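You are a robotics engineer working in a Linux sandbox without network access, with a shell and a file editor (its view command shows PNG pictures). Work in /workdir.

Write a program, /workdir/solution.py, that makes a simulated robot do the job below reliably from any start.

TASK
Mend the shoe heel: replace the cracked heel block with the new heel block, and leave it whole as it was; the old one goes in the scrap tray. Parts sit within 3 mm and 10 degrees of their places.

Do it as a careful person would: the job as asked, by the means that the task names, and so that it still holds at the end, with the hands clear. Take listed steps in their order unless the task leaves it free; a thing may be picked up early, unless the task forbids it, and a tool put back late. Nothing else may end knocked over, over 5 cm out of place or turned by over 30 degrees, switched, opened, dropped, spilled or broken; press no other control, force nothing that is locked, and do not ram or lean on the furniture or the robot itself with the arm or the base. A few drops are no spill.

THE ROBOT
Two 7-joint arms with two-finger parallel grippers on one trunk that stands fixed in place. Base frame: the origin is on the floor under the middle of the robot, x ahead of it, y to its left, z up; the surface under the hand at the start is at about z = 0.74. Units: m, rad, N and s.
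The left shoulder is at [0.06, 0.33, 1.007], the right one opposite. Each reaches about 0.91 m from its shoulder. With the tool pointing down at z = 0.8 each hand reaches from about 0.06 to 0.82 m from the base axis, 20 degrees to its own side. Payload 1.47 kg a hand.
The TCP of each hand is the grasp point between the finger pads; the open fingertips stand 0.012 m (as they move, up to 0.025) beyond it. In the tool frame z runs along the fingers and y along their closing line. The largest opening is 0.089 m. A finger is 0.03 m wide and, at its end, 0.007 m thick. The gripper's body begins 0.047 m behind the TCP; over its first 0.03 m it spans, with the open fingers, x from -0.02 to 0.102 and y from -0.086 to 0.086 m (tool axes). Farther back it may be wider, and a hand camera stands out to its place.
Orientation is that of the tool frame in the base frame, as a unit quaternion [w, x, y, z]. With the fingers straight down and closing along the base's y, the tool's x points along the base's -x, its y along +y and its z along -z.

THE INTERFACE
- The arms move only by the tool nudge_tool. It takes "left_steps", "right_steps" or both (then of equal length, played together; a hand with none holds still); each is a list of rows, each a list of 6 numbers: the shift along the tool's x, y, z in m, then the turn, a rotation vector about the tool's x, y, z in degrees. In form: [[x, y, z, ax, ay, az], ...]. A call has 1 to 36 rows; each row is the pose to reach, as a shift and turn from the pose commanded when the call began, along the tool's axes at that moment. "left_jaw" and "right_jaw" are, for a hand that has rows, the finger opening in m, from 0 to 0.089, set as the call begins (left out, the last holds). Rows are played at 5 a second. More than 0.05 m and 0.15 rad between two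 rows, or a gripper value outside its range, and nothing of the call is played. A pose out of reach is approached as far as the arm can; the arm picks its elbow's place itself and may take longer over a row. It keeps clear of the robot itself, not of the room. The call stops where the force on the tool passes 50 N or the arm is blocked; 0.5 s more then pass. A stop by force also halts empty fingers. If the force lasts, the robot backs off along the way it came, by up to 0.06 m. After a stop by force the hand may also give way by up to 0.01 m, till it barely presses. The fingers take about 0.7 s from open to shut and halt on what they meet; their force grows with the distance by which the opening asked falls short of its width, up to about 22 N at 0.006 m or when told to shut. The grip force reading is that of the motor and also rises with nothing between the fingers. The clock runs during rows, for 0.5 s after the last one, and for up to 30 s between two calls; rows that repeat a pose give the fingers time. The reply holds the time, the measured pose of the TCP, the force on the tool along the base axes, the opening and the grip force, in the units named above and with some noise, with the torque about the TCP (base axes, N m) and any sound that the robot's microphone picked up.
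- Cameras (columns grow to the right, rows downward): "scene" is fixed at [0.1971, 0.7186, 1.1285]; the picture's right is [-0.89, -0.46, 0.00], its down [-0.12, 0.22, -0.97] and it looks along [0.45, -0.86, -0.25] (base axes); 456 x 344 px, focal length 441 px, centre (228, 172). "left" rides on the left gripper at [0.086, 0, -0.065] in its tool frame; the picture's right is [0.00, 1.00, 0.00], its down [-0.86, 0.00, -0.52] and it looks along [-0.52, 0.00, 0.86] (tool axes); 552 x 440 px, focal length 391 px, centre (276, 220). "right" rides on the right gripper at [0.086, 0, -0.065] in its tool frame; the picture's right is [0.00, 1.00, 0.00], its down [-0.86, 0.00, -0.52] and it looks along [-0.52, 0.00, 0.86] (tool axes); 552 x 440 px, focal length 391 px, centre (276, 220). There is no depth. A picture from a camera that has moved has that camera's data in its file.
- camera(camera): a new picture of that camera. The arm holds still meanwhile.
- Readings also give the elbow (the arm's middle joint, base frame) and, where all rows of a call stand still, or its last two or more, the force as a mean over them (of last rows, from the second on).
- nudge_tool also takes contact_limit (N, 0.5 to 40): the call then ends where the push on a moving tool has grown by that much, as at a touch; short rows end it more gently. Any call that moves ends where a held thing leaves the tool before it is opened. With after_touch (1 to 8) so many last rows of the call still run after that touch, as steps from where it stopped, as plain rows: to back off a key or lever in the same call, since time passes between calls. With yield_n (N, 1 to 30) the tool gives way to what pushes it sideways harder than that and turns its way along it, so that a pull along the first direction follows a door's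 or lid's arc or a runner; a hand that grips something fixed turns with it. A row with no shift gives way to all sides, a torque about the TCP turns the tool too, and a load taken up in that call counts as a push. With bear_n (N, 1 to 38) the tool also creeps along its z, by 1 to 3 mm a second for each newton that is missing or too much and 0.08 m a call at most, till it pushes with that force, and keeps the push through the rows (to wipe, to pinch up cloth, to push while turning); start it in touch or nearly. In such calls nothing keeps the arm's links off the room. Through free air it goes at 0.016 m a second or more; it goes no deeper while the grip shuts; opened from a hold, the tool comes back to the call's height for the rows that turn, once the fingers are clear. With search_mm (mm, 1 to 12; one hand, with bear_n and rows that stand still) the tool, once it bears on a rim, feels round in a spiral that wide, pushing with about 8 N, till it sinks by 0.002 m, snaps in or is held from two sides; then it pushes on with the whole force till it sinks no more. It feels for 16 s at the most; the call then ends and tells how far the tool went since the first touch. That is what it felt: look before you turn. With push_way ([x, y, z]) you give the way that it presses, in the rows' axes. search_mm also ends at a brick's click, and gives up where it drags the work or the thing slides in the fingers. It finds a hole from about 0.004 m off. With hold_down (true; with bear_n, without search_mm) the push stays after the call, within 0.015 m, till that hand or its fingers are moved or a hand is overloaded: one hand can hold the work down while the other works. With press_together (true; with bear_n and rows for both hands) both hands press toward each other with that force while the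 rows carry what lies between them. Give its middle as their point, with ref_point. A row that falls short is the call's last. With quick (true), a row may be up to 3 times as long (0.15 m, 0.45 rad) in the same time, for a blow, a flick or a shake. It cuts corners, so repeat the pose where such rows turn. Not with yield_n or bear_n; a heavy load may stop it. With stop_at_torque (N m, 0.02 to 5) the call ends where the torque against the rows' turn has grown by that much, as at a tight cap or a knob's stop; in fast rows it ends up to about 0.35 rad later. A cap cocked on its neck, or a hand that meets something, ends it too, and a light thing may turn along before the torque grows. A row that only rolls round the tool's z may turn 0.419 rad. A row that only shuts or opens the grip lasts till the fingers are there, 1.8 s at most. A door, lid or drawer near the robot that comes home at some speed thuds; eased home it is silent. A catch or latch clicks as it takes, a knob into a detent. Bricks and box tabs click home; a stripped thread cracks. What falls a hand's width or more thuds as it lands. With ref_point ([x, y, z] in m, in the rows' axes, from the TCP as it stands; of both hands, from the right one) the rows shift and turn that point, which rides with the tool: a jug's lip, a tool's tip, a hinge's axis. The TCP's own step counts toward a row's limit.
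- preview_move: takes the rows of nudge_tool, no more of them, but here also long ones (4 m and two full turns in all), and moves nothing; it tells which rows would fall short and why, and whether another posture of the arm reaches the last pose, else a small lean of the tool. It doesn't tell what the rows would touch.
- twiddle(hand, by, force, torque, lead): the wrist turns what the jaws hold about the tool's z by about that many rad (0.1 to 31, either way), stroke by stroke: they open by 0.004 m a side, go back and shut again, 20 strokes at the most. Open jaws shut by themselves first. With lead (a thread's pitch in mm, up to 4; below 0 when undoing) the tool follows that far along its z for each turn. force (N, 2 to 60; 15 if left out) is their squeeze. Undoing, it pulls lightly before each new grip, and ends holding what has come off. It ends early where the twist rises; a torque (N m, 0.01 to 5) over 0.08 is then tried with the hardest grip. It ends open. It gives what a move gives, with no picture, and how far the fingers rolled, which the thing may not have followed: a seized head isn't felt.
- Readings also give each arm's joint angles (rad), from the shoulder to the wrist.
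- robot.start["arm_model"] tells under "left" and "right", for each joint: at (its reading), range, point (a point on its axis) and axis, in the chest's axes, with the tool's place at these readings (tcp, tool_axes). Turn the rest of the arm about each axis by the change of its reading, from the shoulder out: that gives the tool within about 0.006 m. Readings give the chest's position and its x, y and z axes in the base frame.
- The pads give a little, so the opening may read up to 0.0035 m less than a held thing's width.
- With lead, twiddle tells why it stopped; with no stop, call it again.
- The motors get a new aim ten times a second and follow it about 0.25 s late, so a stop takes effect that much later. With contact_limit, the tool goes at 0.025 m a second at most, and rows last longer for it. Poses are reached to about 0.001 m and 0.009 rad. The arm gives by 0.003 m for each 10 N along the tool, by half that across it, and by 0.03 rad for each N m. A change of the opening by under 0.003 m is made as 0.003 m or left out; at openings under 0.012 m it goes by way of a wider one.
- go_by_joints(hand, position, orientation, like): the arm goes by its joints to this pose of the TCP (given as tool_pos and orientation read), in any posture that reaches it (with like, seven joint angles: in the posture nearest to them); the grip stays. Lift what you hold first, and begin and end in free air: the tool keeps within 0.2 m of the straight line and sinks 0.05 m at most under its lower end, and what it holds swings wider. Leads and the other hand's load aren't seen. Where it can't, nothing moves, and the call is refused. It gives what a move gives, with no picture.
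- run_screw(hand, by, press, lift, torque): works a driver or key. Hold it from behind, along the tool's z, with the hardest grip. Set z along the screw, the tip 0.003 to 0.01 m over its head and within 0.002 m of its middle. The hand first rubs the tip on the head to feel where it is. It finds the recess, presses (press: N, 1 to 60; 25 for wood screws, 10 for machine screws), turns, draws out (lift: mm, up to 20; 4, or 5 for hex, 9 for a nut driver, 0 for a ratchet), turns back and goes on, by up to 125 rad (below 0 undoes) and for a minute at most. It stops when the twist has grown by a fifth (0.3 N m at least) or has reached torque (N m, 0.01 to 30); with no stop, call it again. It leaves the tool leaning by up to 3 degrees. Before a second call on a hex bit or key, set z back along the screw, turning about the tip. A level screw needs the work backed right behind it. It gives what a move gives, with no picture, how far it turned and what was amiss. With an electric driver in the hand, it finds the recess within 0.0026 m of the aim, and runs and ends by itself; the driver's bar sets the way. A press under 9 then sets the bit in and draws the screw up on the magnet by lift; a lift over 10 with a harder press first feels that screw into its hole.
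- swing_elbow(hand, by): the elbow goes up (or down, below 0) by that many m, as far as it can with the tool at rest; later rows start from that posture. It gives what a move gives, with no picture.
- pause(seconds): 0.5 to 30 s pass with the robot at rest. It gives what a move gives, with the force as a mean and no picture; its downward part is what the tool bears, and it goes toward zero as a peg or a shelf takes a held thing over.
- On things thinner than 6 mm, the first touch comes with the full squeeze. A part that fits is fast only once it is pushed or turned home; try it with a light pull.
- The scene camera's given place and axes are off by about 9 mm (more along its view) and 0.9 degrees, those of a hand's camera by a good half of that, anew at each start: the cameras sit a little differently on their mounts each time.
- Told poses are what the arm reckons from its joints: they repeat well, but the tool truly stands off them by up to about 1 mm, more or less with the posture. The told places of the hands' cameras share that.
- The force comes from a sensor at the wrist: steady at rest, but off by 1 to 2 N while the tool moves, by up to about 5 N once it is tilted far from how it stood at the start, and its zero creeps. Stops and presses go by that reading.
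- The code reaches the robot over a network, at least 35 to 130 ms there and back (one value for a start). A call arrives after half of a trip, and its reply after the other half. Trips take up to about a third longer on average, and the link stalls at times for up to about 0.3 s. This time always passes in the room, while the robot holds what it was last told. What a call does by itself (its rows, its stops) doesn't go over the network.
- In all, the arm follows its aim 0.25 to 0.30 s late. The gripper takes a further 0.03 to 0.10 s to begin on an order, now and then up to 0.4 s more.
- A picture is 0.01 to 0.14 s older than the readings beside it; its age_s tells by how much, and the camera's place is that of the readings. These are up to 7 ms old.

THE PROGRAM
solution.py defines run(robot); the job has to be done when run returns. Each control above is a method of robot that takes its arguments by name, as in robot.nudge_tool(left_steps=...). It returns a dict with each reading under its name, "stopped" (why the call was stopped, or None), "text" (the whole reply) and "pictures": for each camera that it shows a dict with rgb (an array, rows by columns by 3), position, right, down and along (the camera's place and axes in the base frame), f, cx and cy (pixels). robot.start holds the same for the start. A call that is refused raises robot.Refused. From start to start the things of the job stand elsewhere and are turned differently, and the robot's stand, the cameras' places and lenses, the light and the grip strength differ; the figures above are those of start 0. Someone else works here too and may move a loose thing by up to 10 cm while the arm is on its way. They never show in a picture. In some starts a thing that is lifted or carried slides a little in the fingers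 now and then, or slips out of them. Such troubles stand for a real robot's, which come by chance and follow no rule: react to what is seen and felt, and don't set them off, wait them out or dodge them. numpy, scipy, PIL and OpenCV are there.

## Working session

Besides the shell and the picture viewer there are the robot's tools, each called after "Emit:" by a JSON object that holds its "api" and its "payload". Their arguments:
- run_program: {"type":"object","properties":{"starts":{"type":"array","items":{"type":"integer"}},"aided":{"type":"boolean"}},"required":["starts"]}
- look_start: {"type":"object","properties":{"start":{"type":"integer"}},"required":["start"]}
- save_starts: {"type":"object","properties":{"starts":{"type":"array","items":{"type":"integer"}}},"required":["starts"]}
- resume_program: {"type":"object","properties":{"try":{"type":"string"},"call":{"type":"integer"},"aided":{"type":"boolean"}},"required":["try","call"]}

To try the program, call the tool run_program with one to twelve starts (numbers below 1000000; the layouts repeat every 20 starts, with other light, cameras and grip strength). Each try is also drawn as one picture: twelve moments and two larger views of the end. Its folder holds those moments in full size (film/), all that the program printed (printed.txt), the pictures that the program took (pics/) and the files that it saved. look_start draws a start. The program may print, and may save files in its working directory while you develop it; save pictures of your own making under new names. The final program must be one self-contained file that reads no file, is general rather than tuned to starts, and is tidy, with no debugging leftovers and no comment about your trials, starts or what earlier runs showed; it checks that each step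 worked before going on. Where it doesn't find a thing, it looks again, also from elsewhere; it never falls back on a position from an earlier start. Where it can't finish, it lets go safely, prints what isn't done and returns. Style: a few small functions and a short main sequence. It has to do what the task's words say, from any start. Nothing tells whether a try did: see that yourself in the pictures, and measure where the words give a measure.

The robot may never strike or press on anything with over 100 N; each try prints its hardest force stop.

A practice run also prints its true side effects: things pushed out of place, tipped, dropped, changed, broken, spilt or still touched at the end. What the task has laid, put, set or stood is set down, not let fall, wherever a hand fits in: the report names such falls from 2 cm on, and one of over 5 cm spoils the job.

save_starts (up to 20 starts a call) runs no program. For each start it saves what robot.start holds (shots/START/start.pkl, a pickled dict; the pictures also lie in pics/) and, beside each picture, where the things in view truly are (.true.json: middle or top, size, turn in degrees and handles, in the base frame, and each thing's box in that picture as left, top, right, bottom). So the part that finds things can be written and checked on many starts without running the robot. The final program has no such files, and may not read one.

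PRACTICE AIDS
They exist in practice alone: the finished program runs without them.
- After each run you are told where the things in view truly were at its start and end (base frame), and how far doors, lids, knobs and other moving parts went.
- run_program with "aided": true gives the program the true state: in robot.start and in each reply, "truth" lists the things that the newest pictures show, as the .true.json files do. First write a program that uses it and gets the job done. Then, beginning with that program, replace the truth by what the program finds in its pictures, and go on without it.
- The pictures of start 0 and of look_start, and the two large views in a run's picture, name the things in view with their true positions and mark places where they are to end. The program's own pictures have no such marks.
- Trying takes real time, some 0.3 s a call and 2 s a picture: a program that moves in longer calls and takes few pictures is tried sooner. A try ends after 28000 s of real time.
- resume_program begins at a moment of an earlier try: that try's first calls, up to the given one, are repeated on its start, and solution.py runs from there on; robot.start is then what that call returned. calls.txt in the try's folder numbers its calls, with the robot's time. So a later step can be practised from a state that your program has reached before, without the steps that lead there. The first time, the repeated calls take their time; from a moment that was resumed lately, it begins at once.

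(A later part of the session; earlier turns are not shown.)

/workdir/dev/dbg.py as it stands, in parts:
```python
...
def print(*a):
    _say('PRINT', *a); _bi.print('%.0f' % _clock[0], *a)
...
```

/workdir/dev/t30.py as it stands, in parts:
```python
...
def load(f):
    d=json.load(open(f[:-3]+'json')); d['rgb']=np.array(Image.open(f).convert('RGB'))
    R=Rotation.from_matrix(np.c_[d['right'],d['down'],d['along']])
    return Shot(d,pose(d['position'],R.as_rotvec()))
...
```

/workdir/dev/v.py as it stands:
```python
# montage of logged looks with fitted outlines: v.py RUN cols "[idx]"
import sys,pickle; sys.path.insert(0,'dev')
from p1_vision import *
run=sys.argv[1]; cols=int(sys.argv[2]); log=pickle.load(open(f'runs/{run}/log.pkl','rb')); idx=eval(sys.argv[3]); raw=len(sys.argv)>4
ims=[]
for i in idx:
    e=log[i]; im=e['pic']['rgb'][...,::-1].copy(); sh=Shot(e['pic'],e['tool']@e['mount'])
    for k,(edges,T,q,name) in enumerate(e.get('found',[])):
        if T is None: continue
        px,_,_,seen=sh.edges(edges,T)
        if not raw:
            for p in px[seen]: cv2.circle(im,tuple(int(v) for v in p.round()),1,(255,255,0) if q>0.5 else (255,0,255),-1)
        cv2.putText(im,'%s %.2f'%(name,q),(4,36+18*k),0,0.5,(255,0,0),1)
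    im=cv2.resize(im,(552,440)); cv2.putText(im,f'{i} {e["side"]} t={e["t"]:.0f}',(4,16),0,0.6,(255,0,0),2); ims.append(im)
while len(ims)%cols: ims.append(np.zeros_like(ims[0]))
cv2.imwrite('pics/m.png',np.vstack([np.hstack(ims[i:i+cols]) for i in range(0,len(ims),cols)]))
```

```bash
cd /workdir && awk '/>> pick rubber/{n++} n>=2' runs/030_start98/log.txt | cut -c1-250 | grep -v "<< left\|>> feel" | head -48; python3 - <<'E'
import pickle
L=pickle.load(open('/workdir/runs/030_start98/log.pkl','rb')); print(len(L))
E
python3 dev/v.py 030_start98 3 "[54,55,56,57,58,59]"
```

```text
 460.0 c210 >> pick rubber heel tip
 464.1 c211     l 16 {'left_jaw': 0.06} [0.6025, 0.4303, 0.8249] F [-0.1, -0.2, 0.3] w 0.0596 j7 -66 E [0.2082, 0.4949, 1.205]  
 464.1 c211 LOOK #54 left (0.6025 0.4303 0.8249) y-82.5 t0.1
 464.1 c212   match rubber heel tip black 54 q 0.85 moved 1.9 (0.6032 0.4307 0.7458) y-82.6 t0.2 ERR 1.2 0.7 0.8 yaw 0.4 (true tilt 0) 0.1s
 465.5 c213     l 3 {'left_jaw': 0.06} [0.6024, 0.4288, 0.826] F [0.0, -0.3, 0.1] w 0.0596 j7 -66 E [0.208, 0.4952, 1.2061]  
 465.5 c213 >> straddle rubber heel tip (0.6034 0.4288 0.7660) y-82.6 t0.2
 468.7 c214     l 13 {'contact_limit': 4} [0.6035, 0.429, 0.7655] F [0.1, -0.2, 0.1] w 0.0596 j7 -62 E [0.228, 0.506, 1.179]  
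 468.7 c214 LOOK #55 left (0.6035 0.4290 0.7655) y-82.5 t0.1
 468.7 c215   match rubber heel tip black 55 q 0.76 moved 0.9 (0.6031 0.4305 0.7467) y-82.6 t0.1 ERR 1.1 0.5 1.7 yaw 0.4 (true tilt 0) 0.1s
 470.0 c216     l 2 {'contact_limit': 4} [0.6037, 0.4289, 0.7669] F [-0.1, -0.1, -0.1] w 0.0596 j7 -63 E [0.2271, 0.505, 1.18]  
 472.0 c217     l 5 {'left_jaw': 0.0} [0.6037, 0.4288, 0.7669] F [0.0, -0.2, 0.0] w 0.0395 j7 -63 E [0.2271, 0.505, 1.18]  
 472.0 c217 LOOK #56 left (0.6037 0.4288 0.7669) y-82.5 t0.1
 472.0 c218   hold rubber heel tip q 0.00 at [-1.8  0.  20.2] change [0. 0. 0.] [0. 0. 0.] bias [-0.1  0.1 -0. ] ERR 1.4 0.6 0.7 yaw 0.5 (true tilt 0)
 473.9 c219     l 6  [0.6031, 0.4283, 0.797] F [-0.1, -0.2, -0.2] w 0.0395 j7 -64 E [0.218, 0.5001, 1.1941]  
 473.9 c219 >> mount
 477.4 c220     l 14  [0.6345, 0.2042, 0.9538] F [0.0, -0.1, 0.0] w 0.0395 j7 -49 E [0.2559, 0.4002, 1.2199]  
 477.4 c220 LOOK #57 left (0.6345 0.2042 0.9538) y-82.6 t0.1
 477.4 c221   hold rubber heel tip q 0.65 at [-2.7  0.  21.1] change [-0.9 -0.  -0.9] [0.1 0.8 0.1] bias [-0.1  0.1 -0. ] ERR 1.1 0.8 0.7 yaw 0.5 (true tilt 0)
 477.4 c221   match heel gold 57 q 0.88 moved 0.3 (0.6396 0.1748 0.0017) y-82.5 t0.1 ERR 1.6 -1.2 1.7 yaw 0.5 (true tilt 0) 0.2s
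 477.4 c221 LOOK #58 left (0.6345 0.2042 0.9538) y-82.6 t0.1
 477.4 c222   hold rubber heel tip q 0.63 at [-3.4  0.1 21.8] change [-0.7 -0.  -0.7] [0.  0.8 0. ] bias [-0.1  0.1 -0. ] ERR 1.0 1.5 -0.0 yaw 0.6 (true tilt 0)
 477.4 c222   match heel red 58 q 0.48 moved 0.7 (0.6397 0.1742 0.0018) y-82.8 t0.1 ERR 1.7 -1.8 1.8 yaw 0.2 (true tilt 0) 0.0s
 477.4 c222   match heel gold 58 q 0.87 moved 0.1 (0.6395 0.1747 0.0016) y-82.4 t0.1 ERR 1.5 -1.3 1.6 yaw 0.6 (true tilt 0) 0.2s
 479.5 c223     l 4  [0.6394, 0.1729, 0.9318] F [-0.2, 0.0, 0.1] w 0.0412 j7 -46 E [0.271, 0.3949, 1.2061]  
 480.9 c224     l 4  [0.6394, 0.1729, 0.9248] F [-0.1, -0.1, -0.1] w 0.0412 j7 -46 E [0.272, 0.3962, 1.205]  
 483.2 c225     l 8 {'contact_limit': 7} [0.6397, 0.1725, 0.9168] F [0.0, 0.1, 0.9] w 0.0412 j7 -46 E [0.2742, 0.3959, 1.203] stopped in row 8 (left hand): the force on the tool changed by as much as was asked; the c 
 486.2 c226     l 12 {'bear_n': 20} [0.6413, 0.17, 0.9141] F [-3.8, 1.2, 19.0] w 0.0412 j7 -45 E [0.275, 0.3951, 1.2019]  
 488.5 c227     l 4 {'left_jaw': 0.0482} [0.6411, 0.1698, 0.9146] F [-0.5, -0.1, 0.2] w 0.0484 j7 -45 E [0.274, 0.395, 1.2029]  
 490.1 c228     l 5  [0.6401, 0.1733, 0.9506] F [-0.1, 0.2, 0.3] w 0.0484 j7 -47 E [0.2669, 0.3899, 1.2121]  
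 490.1 c228 >> on_heel rubber heel tip
 491.3 c229     l 3 {'left_jaw': 0.06} [0.6388, 0.1752, 0.9722] F [-0.2, -0.1, 0.2] w 0.0596 j7 -48 E [0.2661, 0.382, 1.2161]  
 491.3 c229 LOOK #59 left (0.6388 0.1752 0.9722) y-82.7 t0.3
 491.3 c230   match heel gold 59 q 0.17 moved 0.4 (0.6393 0.1744 0.0017) y-81.7 t0.1 ERR 1.3 -1.6 1.7 yaw 1.3 (true tilt 0) 0.0s
 491.3 c230   match heel black 59 q 0.56 moved 1.4 (0.6406 0.1745 0.0016) y-81.5 t0.1 ERR 2.6 -1.5 1.6 yaw 1.5 (true tilt 0) 0.1s
 491.3 c230 >> press_home
 493.2 c231     l 5 {'left_jaw': 0.01} [0.6392, 0.1746, 0.9377] F [-0.3, 0.0, 0.3] w 0.0101 j7 -47 E [0.2699, 0.3869, 1.2099]  
 494.9 c232     l 7 {'contact_limit': 4} [0.6399, 0.1749, 0.927] F [0.2, 0.1, 1.2] w 0.0101 j7 -47 E [0.2721, 0.3881, 1.208] stopped in row 6 (left hand): the force on the tool changed by as much as was asked; the c 
 498.5 c233     l 15 {'bear_n': 32} [0.6416, 0.1732, 0.9268] F [-6.1, 3.5, 32.6] w 0.0104 j7 -46 E [0.2722, 0.386, 1.2081]  
 500.2 c234     l 5  [0.6395, 0.1747, 0.9547] F [-0.2, -0.1, 0.0] w 0.0101 j7 -48 E [0.2667, 0.3809, 1.2138]  
 500.2 c234 PRINT Stopped: the tip is on the heel but wasn't heard to snap home. Not done: pressing on the tip.
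 501.6 c235     l 4  [0.6392, 0.1749, 1.0203] F [0.1, 0.0, 0.2] w 0.0101 j7 -50 E [0.2619, 0.367, 1.2219]  
 504.1 c236    J l [0.2993, 0.4198, 1.1303] E [-0.085, 0.2812, 1.2621] [-0.332, -0.717, -0.016, 2.178, -0.009, 1.677, -1.546] [-0.36 -0.6   0.    2.1   0.    1.7  -1.56]  
 505.3 c237     r 3  [0.3001, -0.4203, 1.1299] F [-0.1, 0.2, 0.1] w 0.0515 j7 -88 E [-0.0839, -0.2821, 1.2631]  
 506.2 c238    J r [0.3001, -0.4203, 1.1299] E [-0.0839, -0.2821, 1.2631] [-0.328, -0.714, -0.019, 2.176, -0.01, 1.677, -1.541] [-0.36 -0.6   0.    2.1   0.    1.7  -1.56]  
60
```

View /workdir/pics/m.png

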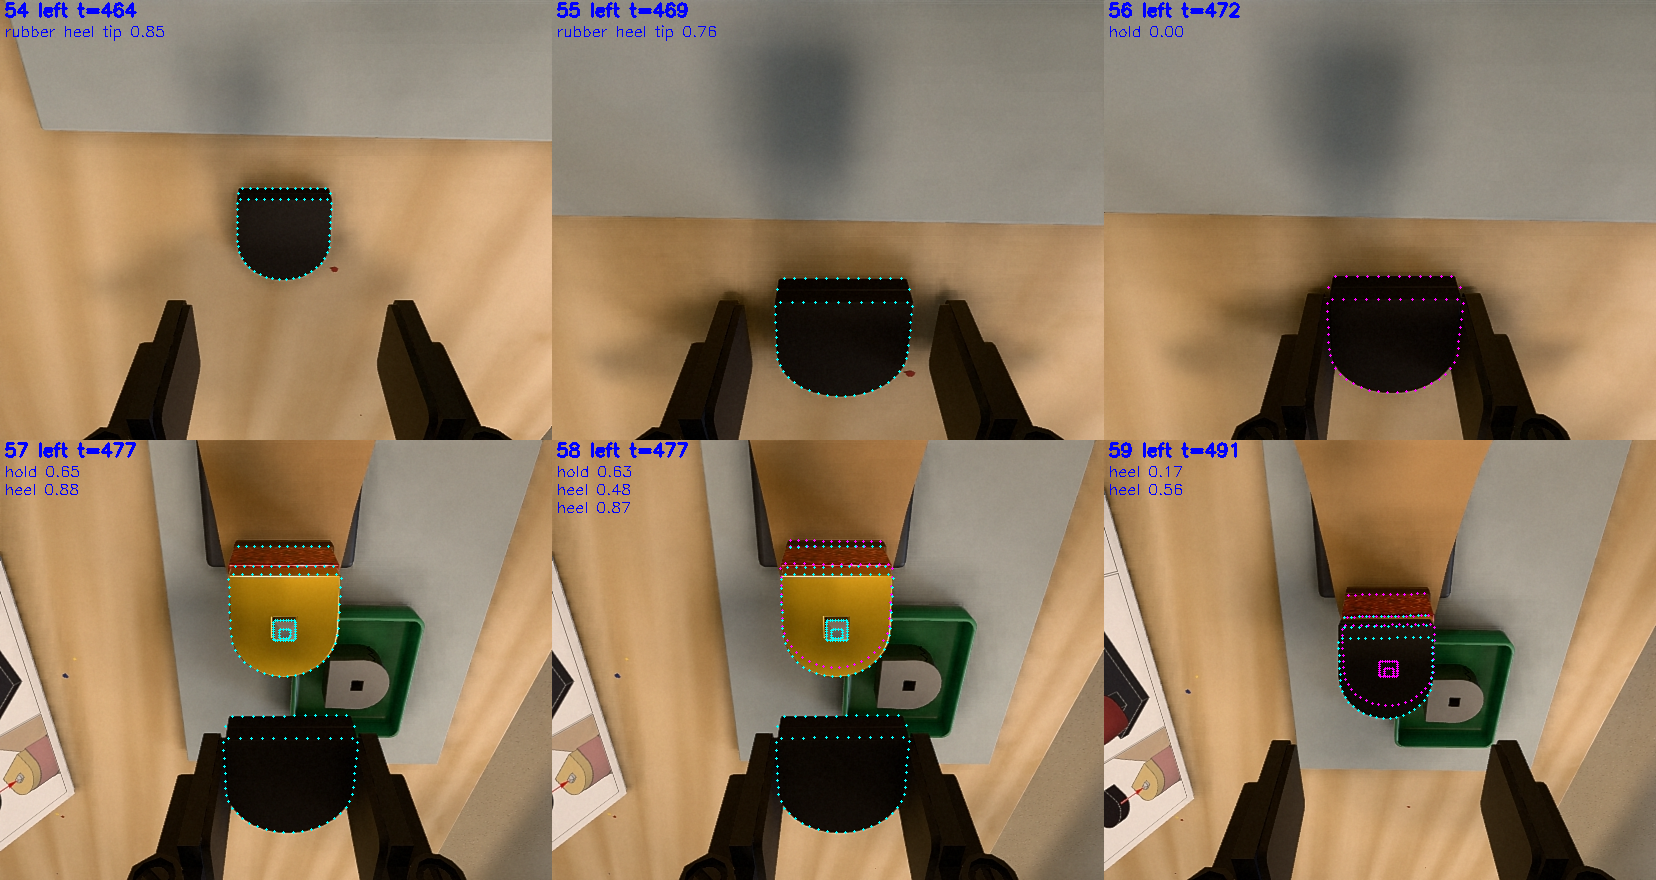

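```bash
cd /workdir && cat dev/build.sh && wc -l dev/p*.py && cat dev/p1_vision.py
```

```text
#!/bin/bash
cd /workdir
cat dev/p1_vision.py dev/p2_hand.py dev/p3_job.py > dev/core.py
if [ "$1" = final ]; then cp dev/core.py solution.py; else cat dev/core.py dev/dbg.py > solution.py; fi
if [ "$1" = drop ] || [ "$1" = cramp ] || [ "$1" = res ] || [ "$1" = edge ]; then cat dev/$1.py >> solution.py; echo "SEED = ${2:-0}" >> solution.py; fi
python3 -c "import solution" && wc -l solution.py
  279 dev/p1_old.py
  402 dev/p1_vision.py
  158 dev/p2_hand.py
  528 dev/p3_job.py
 1367 total
"""Mend the shoe heel: take off the tip, the band and the cracked block, then stack the new block, the band and the tip.

Things are found by fitting their outlines to the pictures of the hand cameras. Poses are 4x4 matrices in the base frame.
"""
from collections import namedtuple
from contextlib import suppress
from itertools import chain

import cv2
import numpy as np
from numpy.linalg import inv, norm
from scipy.ndimage import maximum_filter1d
from scipy.spatial.transform import Rotation

UP = np.array([0, 0, 1.0])
TABLE, BOARD, BOARD_SIZE = 0.740, 0.752, np.array([0.24, 0.62])
TRAY_SIZE, TRAY_FLOOR = np.array([0.11, 0.09, 0.025]), 0.004
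HOLE, TAPER, POST_X, POST_TOP, SOLE = 0.009, 0.0007, 0.0009, 0.8905, 0.893
WIDE, OPEN, PLAY, REACH = 0.089, 0.060, 0.008, 0.73
CARRY_HEIGHT, CLEAR_HEIGHT, FOLD_HEIGHT = 0.82, 0.95, 1.02
LIKELY, SURE, CRAMPED = 0.32, 0.5, -0.9
SLIGHT, STEEP = 0.35, 0.7
GRIP_LIKING = (0, -0.05, -0.5, -0.5)

# Boxes to keep clear of, as middle and size: the leaning leaflet from the board, the rest from the floor under the heel.
LEAFLET, LEAFLET_LEAN = ((0.30, 0.15, 0.834), (0.2, 0.54, 0.3)), (0, 0.42, 0)
SHOE = [((0.07, 0, 0.752), (0.174, 0.098, 0.024)), ((0.01, 0, 0.80), (0.08, 0.06, 0.09)),
        ((0.125, 0, 0.824), (0.146, 0.084, 0.144))]
HEEL = (0, 0, 0.87), (0.05, 0.05, 0.052)

# seat: height of the part's middle on the heel; grip: height of the fingertips over its underside.
Part = namedtuple("Part", "name colour size seat grip")
LIFT = Part("heel lift", "brown", (0.0474, 0.0456, 0.008), 0.8470, None)
OLD = Part("cracked heel block", "grey", (0.0466, 0.0442, 0.025), 0.8635, 0.012)
NEW = Part("new heel block", "red", (0.0466, 0.0442, 0.025), 0.8635, 0.008)
BAND = Part("heel band", "gold", (0.0445, 0.0423, 0.009), 0.8805, 0.0017)
TIP = Part("rubber heel tip", "black", (0.0428, 0.0409, 0.011), 0.8905, 0.002)

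# Ranges of brightness (as a share of the picture's bright parts), of red / green and of green / blue. Red glares pink.
COLOURS = {"black": [((0.01, 0.3), (0.85, 1.6), (0.8, 2.2))],
           "grey": [((0.22, 0.8), (0.9, 1.25), (0.9, 1.55)), ((0.16, 0.4), (0.9, 1.32), (0.9, 2.1))],
           "brown": [((0.12, 0.65), (1.3, 2.3), (1.3, 60))],
           "gold": [((0.2, 3.0), (1.0, 1.55), (1.18, 60))],
           "red": [((0.08, 1.2), (2.2, 60), (0.5, 3.0)), ((0.4, 3.0), (1.3, 2.2), (0.8, 1.1))],
           "green": [((0.1, 1.1), (0.1, 0.8), (1.0, 3.0))],
           "pale": [((0.5, 3.0), (0.85, 1.07), (0.85, 1.17))],
           "wood": [((0.65, 3.0), (1.08, 1.4), (1.18, 1.7))]}

# How far a fit may shift along x, y, z and turn about them.
UNTURNED = (0.01, 0.01, 0.0005, 0.002, 0.002, 0.004)
RESTING = (0.01, 0.01, 0.0005, 0.002, 0.002, 0.3)
LEANING = (0.01, 0.01, 0.001, 0.02, 0.02, 0.3)
FREE = (0.01, 0.01, 0.006, 0.15, 0.15, 0.3)

# Where a hand looks over the bench from, and its heading in degrees.
OVERVIEWS = [("right", (0.33, -0.20, 1.15), 160), ("left", (0.33, 0.20, 1.15), -160), ("left", (0.35, 0, 1.15), 180),
             ("left", (0.55, 0.15, 1.10), -90), ("left", (0.52, 0.15, 1.10), 90),
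             ("right", (0.55, -0.15, 1.10), 90), ("right", (0.52, -0.15, 1.10), -90)]


class Mishap(Exception):
    """A step went wrong in a way that another attempt may mend."""


class Stuck(Exception):
    """The job can't go on."""


# ---------------------------------------------------------------- poses

def pose(xyz=(0, 0, 0), turn=(0, 0, 0)):
    """A pose, or a stack of them, from a place and a rotation vector."""
    xyz, turn = np.broadcast_arrays(np.asarray(xyz, float), np.asarray(turn, float))
    T = np.zeros(xyz.shape[:-1] + (4, 4))
    T[..., :3, :3] = Rotation.from_rotvec(turn.reshape(-1, 3).copy()).as_matrix().reshape(xyz.shape + (3,))
    T[..., :3, 3], T[..., 3, 3] = xyz, 1
    return T


def level(xyz, yaw):
    return pose(xyz, np.multiply.outer(yaw, UP))


def flipped(T):
    return T @ pose(turn=(np.pi, 0, 0))


def downward(xyz, yaw):
    return flipped(level(xyz, yaw))


def raised(T, dz):
    return pose(UP * dz) @ T


def offset(A, B):
    """Shift and rotation vector that lead from A to B, in A's axes."""
    D = inv(A) @ B
    return np.r_[D[:3, 3], Rotation.from_matrix(D[:3, :3]).as_rotvec()]


def turned(T, vectors):
    return vectors @ np.swapaxes(T[..., :3, :3], -1, -2)


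def placed(T, points):
    return turned(T, points) + T[..., None, :3, 3]


def heading(T):
    return np.arctan2(T[..., 1, 0], T[..., 0, 0])


def apart(A, B):
    """How far the rim of a small thing moves between two poses."""
    return norm(placed(A, 0.025 * np.eye(3)) - placed(B, 0.025 * np.eye(3)), axis=-1).max(-1)


def wrap(angle):
    return (angle + np.pi) % (2 * np.pi) - np.pi


def unit(v):
    return v / (norm(v, axis=-1, keepdims=True) + 1e-12)


def ramp(value, low, high):
    return np.clip((value - low) / (high - low), 0, 1)


def grid(*axes):
    return np.stack(np.meshgrid(*axes, indexing="ij"), -1).reshape(-1, len(axes))


def span(half, step):
    return step * np.arange(-round(half / step), round(half / step) + 1)


def circle(count):
    return np.linspace(0, 2 * np.pi, count, endpoint=False)


# ---------------------------------------------------------------- shapes

# An edge sample is four vectors: point, direction, and the normals of the two faces that meet there.
# face: points that show the colour; stances: the poses in which the thing can rest on a plane; lean: how far off them.
Shape = namedtuple("Shape", "name edges face colour stances size lean", defaults=[None, 0])


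def segment(start, end, face, other, count):
    points = np.linspace(start, end, 2 * count + 1)[1::2]
    return np.stack(np.broadcast_arrays(points, unit(np.subtract(end, start)), face, other), 1)


def rectangle(length, width, z, face, count):
    ends = np.array([(1, 1, 0), (-1, 1, 0), (-1, -1, 0), (1, -1, 0)]) * (length / 2, width / 2, 0) + UP * z
    sides = zip(np.roll(ends, 1, 0), ends)
    return np.concatenate([segment(a, b, face, unit(np.cross(b - a, UP)), count) for a, b in sides])


def rim(part, z, face):
    """The D-shaped outline of a part at height z; x points to its flat front."""
    front, side = part.size[0] / 2, part.size[1] / 2
    knee, corner = side - front, side - TAPER
    angle = np.linspace(0, np.pi, 41)[1::2]
    out = np.c_[-np.sin(angle), np.cos(angle), 0 * angle]
    arc = np.stack(np.broadcast_arrays(out * side + (knee, 0, z), np.cross(out, UP), out, face), 1)
    flanks = [segment((knee, s * side, z), (front, s * corner, z), (0, s, 0), face, 7) for s in (1, -1)]
    return np.concatenate([arc, segment((front, -corner, z), (front, corner, z), (1, 0, 0), face, 12), *flanks])


def post_square(size, z, face, count=4):
    """The outline of the post, or of the hole for it, which shows only along with its face."""
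    edges = rectangle(size, size, z, face, count)
    edges[:, 0, 0] += POST_X
    edges[:, 3] = face
    return edges


def patch(half_length, half_width, z):
    return np.delete(grid((-1, 0, 1), (-1, 0, 1), [1]), 4, 0) * (half_length, half_width, z)


def stances(part):
    """How a part can rest on a plane: flat, on a flank, or on its front."""
    front, side, top = np.divide(part.size, 2)
    on_front = pose(UP * front, (np.pi / 2, 0, 0)) @ pose(turn=-np.pi / 2 * UP)
    return [pose(UP * top), pose(UP * side, (np.pi / 2, 0, 0)), on_front]


def part_shape(part, fallen=False):
    """A loose part about its middle; it lies flat unless it has fallen. The tip shows no hole."""
    front, side, top = np.divide(part.size, 2)
    edges = [rim(part, top, UP), rim(part, 0.0005 - top, -UP)]
    for s in (1, -1):
        corner = np.array([front, s * (side - TAPER), 0])
        edges.append(segment(corner - UP * top, corner + UP * top, (1, 0, 0), (0, s, 0), int(top / 0.003)))
        edges += [post_square(HOLE, s * top, s * UP)] * (part is not TIP)
    rests, lean = (stances(part), STEEP) if fallen else (stances(part)[:1], SLIGHT)
    return Shape(part.name, np.concatenate(edges), patch(0.012, 0.012, top), part.colour, rests, part.size, lean)


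def heel_shape(stack):
    """The parts on the post, in a frame on the floor under the heel."""
    top, z = stack[-1], stack[-1].seat + stack[-1].size[2] / 2
    edges = [rim(top, z, UP)] + [rim(part, part.seat - part.size[2] / 2, -UP) for part in stack[-2:]]
    if top is not TIP:
        edges += [post_square(0.004, POST_TOP, UP), post_square(0.0083, POST_TOP - 0.0028, UP, 8)]
    return Shape("heel", np.concatenate(edges), patch(0.012, 0.012, z), top.colour, [pose(-UP * BOARD)])


TRAY = Shape("scrap tray", np.concatenate([rectangle(*TRAY_SIZE[:2], s * TRAY_SIZE[2] / 2, s * UP, 14) for s in (1, -1)]),
             patch(0.035, 0.025, 0), "green", [pose(UP * TRAY_SIZE[2] / 2)], TRAY_SIZE)


def finger_reach(opening):
    """How far the fingertips stand beyond the TCP at this opening."""
    return np.sqrt(0.055 ** 2 - (opening / 2 - 0.00894) ** 2) - 0.03004


def hand_points(opening):
    """Points on the wedge-shaped fingers, the gripper's body and the camera, in the tool frame."""
    outline = np.array([(0, 0), (7, 0), (10.5, 5), (14, 10), (17, 15), (20, 21), (30, 40), (42, 58), (42, 90)]) / 1000
    fingers = [(x, s * (opening / 2 + out), finger_reach(opening) - back)
               for x in (-0.016, 0, 0.016) for s in (1, -1) for out, back in outline]
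    body = grid((-0.05, 0.05), (-0.045, 0, 0.045), [-0.07])
    return np.r_[fingers, body, grid((0.07, 0.102), (-0.02, 0.02), [-0.047])]


def finger_edges():
    """The outline of the wide open fingers as their own camera sees it, in the tool frame."""
    lines = np.array([[(10, 44.6, 22.05), (-10, 44.6, 21.85)], [(-13.7, 44.6, 18), (-13.8, 44.6, 0)],
                      [(16.7, 46.4, 20.83), (16.7, 49.9, 20.83)], [(16.7, 51.36, 19), (16.7, 51.37, 10)],
                      [(8.7, 58.33, 2), (8.7, 58.4, -14)]]) / 1000 - UP * 0.012
    return np.concatenate([segment(*line * (1, s, 1), -UP, -UP, 8) for line in lines for s in (1, -1)])


def flanks(part, hold):
    """Where a part at this pose in the tool frame begins and ends along the fingers' closing line."""
    across = placed(hold, part_shape(part).edges[:, 0])[..., 1]
    return across.min(-1), across.max(-1)


def grips(part, T=np.eye(4)):
    """Tool poses in the frame of a part at T: twice across its flanks and twice along it, or else across its faces."""
    stance = max(stances(part), key=lambda stance: stance[2, :3] @ T[2, :3])
    _, width, height = abs(stance[:3, :3]) @ part.size
    z = max(part.grip, height - 0.017) + finger_reach(width)
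    yaws = (0, 180, 90, -90) if stance[2, 2] > 0.5 else (0, 180, 0, 180)
    return inv(stance) @ downward([(0.002, 0, z)] * 2 + [(0, 0, z)] * 2, np.radians(yaws))


# ---------------------------------------------------------------- pictures

class Shot:
    """A picture, the pose of its camera, and the pixels that the hand leaves clear."""

    def __init__(self, picture, camera):
        self.camera, self.f = camera, picture["f"]
        self.centre = np.array([picture["cx"], picture["cy"]]) - 0.5
        rgb = picture["rgb"].astype(np.float32) / 255
        self.lab = cv2.cvtColor(cv2.GaussianBlur(rgb, (0, 0), 0.6), cv2.COLOR_RGB2Lab)
        r, g, b = cv2.split(cv2.GaussianBlur(rgb, (0, 0), 1.5) + 0.02)
        self.tone = np.log(np.dstack([(r + g + b) / np.percentile(r + g + b, 80), r / g, g / b])).astype(np.float32)
        self.clear = np.ones(rgb.shape[:2], np.uint8)

    def project(self, points):
        local = (points - self.camera[:3, 3]) @ self.camera[:3, :3]
        return self.centre + self.f * local[..., :2] / np.maximum(local[..., 2:], 1e-3)

    def hide(self, points):
        cv2.fillConvexPoly(self.clear, cv2.convexHull(self.project(points).round().astype(np.int32)), 0)

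    def edges(self, edges, T):
        """Pixels, image normals, pixels per metre and visibility of edge samples at pose(s) T."""
        points = placed(T, edges[:, 0])
        pixels = self.project(points)
        along = unit(self.project(points + 1e-4 * turned(T, edges[:, 1])) - pixels)
        sight = self.camera[:3, 3] - points
        distance = norm(sight, axis=-1)
        facing = np.maximum(*[(turned(T, edges[:, k]) * sight).sum(-1) for k in (2, 3)]) / distance
        seen = (facing > 0.05) & (sample(self.clear, pixels) > 0)
        return pixels, along[..., ::-1] * (-1, 1), self.f / distance, seen

    def nearest_edges(self, pixels, normals, reach):
        """Offset along each normal to the best colour edge within reach, and that edge's strength."""
        steps = span(reach + 1, 0.5)
        line = pixels[:, None] + steps[:, None] * normals[:, None]
        sideways = np.reshape([-1.5, 0, 1.5], (3, 1, 1, 1)) * normals[:, None, ::-1] * (-1, 1)
        colours, clear = sample(self.lab, line + sideways).mean(0), sample(self.clear, line)
        slope, steps = norm(colours[:, 4:] - colours[:, :-4], axis=-1) * clear[:, 4:] * clear[:, :-4], steps[2:-2]
        best = (slope * np.exp(-0.5 * (steps / reach) ** 2)).argmax(1)
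        peak = slope[np.arange(len(best)), best]
        weights = np.maximum(slope - 0.6 * peak[:, None], 0) * (abs(steps - steps[best, None]) <= 1.5)
        return weights @ steps / (weights.sum(1) + 1e-9), peak

    def likeness(self, colour, points):
        """How much the picture shows the colour at these points, from 0 to 1, and which of them it shows at all."""
        pixels = self.project(points)
        tone, (low, high) = sample(self.tone, pixels)[..., None, :], np.moveaxis(np.log(COLOURS[colour]), -1, 0)
        within = ramp(np.minimum(tone - low, high - tone) / (0.3, 0.08, 0.1), -1, 0)
        return within.min(-1).max(-1), sample(self.clear, pixels)


def sample(image, pixels):
    """The image at any array of pixels; zero outside of it."""
    flat = pixels.reshape(-1, 2).astype(np.float32)
    rows = np.resize(flat, (len(flat) // 1024 + 1, 1024, 2))
    values = cv2.remap(image, rows, None, cv2.INTER_LINEAR).reshape((-1,) + image.shape[2:])
    return values[:len(flat)].reshape(pixels.shape[:-1] + image.shape[2:])


def tint(shots, colour, points):
    """The share of each group of points that shows the colour."""
    like, seen = np.concatenate([shot.likeness(colour, points) for shot in shots], -1)
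    return (like * seen).sum(-1) / np.maximum(seen.sum(-1), 0.6 * points.shape[-2])


def coloured(shots, shape, T):
    """1 if a thing at T shows its own colour, 0 if it doesn't."""
    return ramp(tint(shots, shape.colour, placed(T, shape.face)), 0.1, 0.6)


def contrast(shots, edges, poses, slack):
    """For each pose, how much the colour changes across its outline, give or take slack metres."""
    total, count = 0, 8
    for shot in shots:
        pixels, normals, scale, seen = shot.edges(edges[::2], poses)
        across = normals * (slack * scale)[..., None]
        change = norm(sample(shot.lab, pixels + across) - sample(shot.lab, pixels - across), axis=-1)
        total, count = total + (seen * change / (change + 15)).sum(-1), count + seen.sum(-1)
    return total / count


def fit(shots, edges, T, spread, reaches):
    """Pull a pose onto the pictures' edges. Returns it with the share of its visible outline that lies on one."""
    axes = np.kron(np.eye(2), T[:3, :3]) / np.reshape(spread, (6, 1))
    start, stiffness, nudges = T, axes.T @ axes, pose(*np.hsplit(1e-5 * np.eye(6), 2))
    for reach in reaches:
        found = []
        for shot in shots:
            pixels, normals, _, seen = shot.edges(edges, T)
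            if seen.sum() >= 12:
                moved = shot.project(placed(T @ nudges, edges[seen, 0])) - pixels[seen]
                found.append(((moved * normals[seen]).sum(-1).T / 1e-5,
                              *shot.nearest_edges(pixels[seen], normals[seen], reach)))
        if not found:
            return T, 0.0
        J, miss, strength = map(np.concatenate, zip(*found))
        step = np.zeros(6)
        for scale in (1, 0.4, 0.25):
            w = ramp(strength, 1, 14) / (1 + ((miss - J @ step) / (scale * reach)) ** 2) ** 2 / (0.4 * reach) ** 2
            step = np.linalg.solve(J.T * w @ J + stiffness, J.T * w @ miss - stiffness @ offset(start, T))
        T = T @ pose(step[:3], step[3:])
    return T, (ramp(strength, 3, 9) * ramp(abs(miss), 1.8, 0.8)).sum() / (len(miss) + 4)


def best_fit(shots, edges, poses, spread, slack, tries):
    """Rank rough poses, fit the most promising ones, and return the best with its share."""
    chunks = np.array_split(poses, len(poses) // 2000 + 1)
    scores, fits = np.concatenate([contrast(shots, edges, chunk, slack) for chunk in chunks]), []
    while len(fits) < tries and scores.max() >= 0:
        T = poses[scores.argmax()]
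        distance = norm(placed(T, edges[:, 0]).mean(0) - shots[-1].camera[:3, 3])
        fits.append(fit(shots, edges, T, spread, np.geomspace(max(3, 1.5 * slack * shots[-1].f / distance), 2.5, 7)))
        scores[apart(poses, T) < 3 * slack] = -1
    return max(fits, key=lambda found: found[1])


def search(shots, shape, planes, spread, slack, turns=24):
    """The best match for a shape that rests on one of these planes, any way round, and its quality from 0 to 1."""
    spins, found = level((0, 0, 0), circle(turns)), [(None, 0.0)]
    for stance, trust in zip(shape.stances, (1, 0.8, 0.8)):
        likely = planes[tint(shots, shape.colour, placed(planes @ stance, shape.face)) > 0.4]
        if len(likely):
            rough = [contrast(shots, shape.edges[::2], likely @ spin @ stance, 1.5 * slack) for spin in spins[::3]]
            poses = likely[np.argsort(-np.max(rough, 0))[:150], None] @ spins @ stance
            T, share = best_fit(shots, shape.edges, poses.reshape(-1, 4, 4), spread, slack, 6)
            found.append((T, trust * share * coloured(shots, shape, T)))
    return max(found, key=lambda match: match[1])


def better(match, other, margin):
    """The first of two matches, unless the other one beats it by a margin."""
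    return other if other[1] > match[1] + margin else match


def find_board(shots):
    """The pale board on the wood, in a frame on the floor under its middle, and the quality of the match."""
    inside, outline, outside = [rectangle(*BOARD_SIZE + margin, BOARD, UP, 16) for margin in (-0.03, 0, 0.03)]
    x, y, yaw = grid(0.56 + span(0.24, 0.012), span(0.36, 0.015), span(0.4, 0.05)).T
    poses = level(np.c_[x, y, 0 * x], yaw)
    scores = tint(shots, "pale", placed(poses, inside[::2, 0])) * tint(shots, "wood", placed(poses, outside[::2, 0]))
    return best_fit(shots, outline, poses[np.argsort(-scores)[:20]], RESTING, 0.01, 2)


def camera_mount(pictures, mount):
    """Correct a hand camera's pose in the tool frame from where the open fingers show in its pictures."""
    shots = [Shot(picture, np.eye(4)) for picture in pictures]
    shifts = pose(grid(span(0.016, 0.002), span(0.016, 0.002), span(0.016, 0.004)))
    tool, share = best_fit(shots, finger_edges(), shifts @ inv(mount), [0.01] * 6, 0.0012, 4)
    return inv(tool) if share > 0.6 else mount
```

```bash
cd /workdir && cat dev/p2_hand.py
```

```text
# ---------------------------------------------------------------- one arm

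class Hand:
    """An arm with its gripper and camera. hold is the pose of the held part in the tool frame."""

    def __init__(self, robot, side):
        start, picture = robot.start, robot.start["pictures"][side]
        self.robot, self.side, self.sign = robot, side, 1 if side == "left" else -1
        self.shoulder = start["chest position"] + np.dot(start["arm_model"][side]["point"][0], start["chest axes"])
        self.home = downward((0.30, 0.42 * self.sign, 1.13), -1.2 * self.sign)
        self.part, self.hold, self.bias, self.snaps, self.knocks = None, None, None, 0, 0
        self.read(start)
        axes = Rotation.from_matrix(np.c_[picture["right"], picture["down"], picture["along"]])
        self.mount = self.given_mount = inv(self.tool) @ pose(picture["position"], axes.as_rotvec())
        self.aim, self.finger_pictures = self.tool, [picture]

    def read(self, reply):
        quaternion = np.roll(reply[self.side + "_orientation"], -1)
        self.tool = pose(reply[self.side + "_tool_pos"], Rotation.from_quat(quaternion).as_rotvec())
        self.opening, self.stopped = reply[self.side + "_gripper_width"], reply["stopped"]
        self.wrist = self.sign * reply[self.side + "_joint angles"][6]
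        self.snaps += "snap" in reply["text"]

    def bearing(self, T):
        return np.arctan2(T[..., 1, 3] - self.shoulder[1], T[..., 0, 3] - self.shoulder[0])

    def comfort(self, tools):
        """0 for poses well within the reach of the arm and the turn of the wrist, falling steeply near their ends."""
        reach = norm(tools[..., :2, 3] - 0.2 * tools[..., :2, 2] - self.shoulder[:2], axis=-1)
        twist = np.degrees(abs(wrap(heading(tools) - self.bearing(tools))))
        return -(np.maximum(reach - 0.65, 0) / 0.045) ** 2 - (np.maximum(twist - 110, 0) / 45) ** 2

    def held_corners(self):
        return placed(self.hold, grid(*[(-0.5, 0.5)] * 3) * self.part.size)

    def overhang(self):
        """How far the fingertips stand out under the held part."""
        return -self.part.size[2] / 2 - placed(inv(self.hold), hand_points(self.opening))[:, 2].min()

    def outline(self):
        return np.r_[hand_points(self.opening), self.held_corners()] if self.part else hand_points(OPEN)

    def play(self, path, jaw=None, **options):
        """Send poses to the arm as rows, and notice if the held part is gone."""
        if jaw is not None:
            options[self.side + "_jaw"] = float(jaw)
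        for batch in np.split(np.array(path), range(36, len(path), 36)):
            rows = np.array([offset(self.aim, T) for T in batch])
            options[self.side + "_steps"] = np.c_[rows[:, :3], np.degrees(rows[:, 3:])].tolist()
            self.read(self.robot.nudge_tool(**options))
            self.aim = batch[-1]
            if self.stopped or apart(self.aim, self.tool) > 0.01:
                break
        # The robot takes the pose reached as the commanded one: wholly when it is far off, else in part.
        shift, turn = np.split(offset(self.aim, self.tool), 2)
        self.aim = self.aim @ pose(shift * (1 if self.stopped or norm(shift) > 0.003 else 0.6),
                                   turn * (1 if norm(turn) > 0.025 else 0.25))
        lost = "left the tool" in str(self.stopped)
        if self.part and (lost or self.opening < self.width(self.part, self.hold) - 0.006):
            part, self.part = self.part, None
            raise Mishap(f"the {part.name} slipped out of the fingers")

    def move(self, *goals, step=0.04, rest=2, **options):
        """Go through the goals in straight lines and come to rest."""
        path = [self.aim]
        for goal in goals:
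            change = offset(path[-1], goal)
            count = int(max(norm(change[:3]) / step, norm(change[3:]) / 0.14)) + 1
            path += list(path[-1] @ pose(*np.hsplit(np.linspace(0, change, count + 1)[1:], 2)))
        self.play(path[1:] + path[-1:] * rest, **options)

    def way(self, goal):
        """Upright poses along the straight line to a goal, turning the way round that the wrist allows."""
        wrist = self.wrist + wrap(self.bearing(self.aim) - self.bearing(goal))
        turn = wrap(wrist + heading(goal) - heading(self.aim)) - wrist
        count = int(max(norm(goal[:2, 3] - self.aim[:2, 3]) / 0.032, abs(turn) / 0.135)) + 2
        return downward(np.linspace(self.aim[:3, 3], goal[:3, 3], count), heading(self.aim) + np.linspace(0, turn, count))

    def travel(self, *goals, jaw=None):
        self.move(*goals, jaw=jaw)
        if not self.stopped and apart(self.tool, goals[-1]) > 0.003:
            self.move(raised(goals[-1], max(0, self.tool[2, 3] - goals[-1][2, 3])), goals[-1])
        self.knocks += bool(self.stopped)
        if self.stopped and self.knocks > 1:
            raise Stuck(f"something is in the way of the {self.side} arm")
        if self.stopped or self.part and apart(self.tool, goals[-1]) > 0.02:
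            raise Mishap(f"the {self.side} arm didn't get where it was sent")

    def fold(self, goal):
        """Go by the joints to a pose near the body; on a straight way there the elbow would swing far out."""
        bearing, quaternion = self.bearing(goal), np.roll(Rotation.from_matrix(goal[:3, :3]).as_quat(), 1)
        like = np.array([-self.sign * bearing, -0.6, 0, 2.1, 0, 1.7, self.sign * wrap(heading(goal) - bearing)])
        with suppress(self.robot.Refused):
            self.read(self.robot.go_by_joints(hand=self.side, position=goal[:3, 3].tolist(),
                                              orientation=quaternion.tolist(), like=like.tolist()))
            self.aim = self.tool
        return apart(self.tool, goal) < 0.01

    def feel(self, goal, beyond=0.0, step=0.005, limit=4):
        """Go gently to the goal, or a little below it, or till a touch. Returns the height left over."""
        self.move(raised(goal, -beyond), step=step, rest=1, contact_limit=limit)
        return self.tool[2, 3] - goal[2, 3]

    def back_off(self, distance, step=0.02):
        self.move(self.aim @ pose(-UP * distance), step=step)

    @staticmethod
    def width(part, hold):
        return part.size[abs(hold[1, :3]).argmax()]

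    def grasp(self, part, T):
        """Shut the fingers on a part that is seen at T; they centre it and square it up between them."""
        self.move(jaw=0, rest=5)
        hold = inv(self.tool) @ T
        if not -0.003 < self.opening - self.width(part, hold) < 0.0025:
            raise Mishap(f"the fingers didn't close on the {part.name} as they should")
        across = hold[:3, :3] @ np.round(hold[1, :3])
        self.part, self.bias = part, None
        self.hold = pose(hold[:3, 3] * (1, 0, 1), np.cross(across, (0, 1, 0))) @ pose(-hold[:3, 3]) @ hold

    def let_go(self):
        self.part = None
        self.move(jaw=min(self.opening + 0.007, WIDE), rest=4)
        self.back_off(0.05)

    def look(self):
        """Take a picture, measure in it how the held part sits, and mask the part and the fingers."""
        picture = self.robot.camera(camera=self.side)["pictures"][self.side]
        if self.opening > WIDE - 0.001 and len(self.finger_pictures) < 4:
            self.finger_pictures.append(picture)
            self.mount = camera_mount(self.finger_pictures, self.given_mount)
        shot = Shot(picture, self.mount)
        for s in (1, -1):
            across = s * (self.opening / 2 + np.array([-0.0005, 0.016]))
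            shot.hide(grid((-0.016, 0.018), across, (-0.04, finger_reach(self.opening) - 0.001)))
        if self.part:
            self.measure_hold(shot)
            shot.hide(self.held_corners())
        shot.camera = self.tool @ self.mount
        return shot

    def measure_hold(self, shot):
        """Follow the part as it slides and swings between the pads. The first picture gives the fit's bias."""
        edges = part_shape(self.part).edges
        if self.bias is None:
            T, share = fit([shot], edges, self.hold, (0.002, 0.001, 0.001, 0.01, 0.01, 0.01), (5, 4, 3, 2.5, 2.5))
            self.bias = inv(T) @ self.hold if share > 0.45 and apart(T, self.hold) < 0.003 else np.eye(4)
            return
        seen, found = self.hold @ inv(self.bias), []
        for swing in (0, 0.4):
            slides = grid(span(0.01, 0.002), [0], span(0.008, 0.002), [0], span(swing, 0.1), [0])
            poses = pose(seen[:3, 3] + slides[:, :3], slides[:, 3:]) @ pose(-seen[:3, 3]) @ seen
            found.append(best_fit([shot], edges, poses, (0.005, 0.001, 0.003, 0.01, 0.02 + swing / 5, 0.01), 0.0012, 3))
        T, share = found[0] if found[0][1] > 0.55 else better(*found, 0.15)
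        if share > 0.45:
            self.hold = T @ self.bias
```

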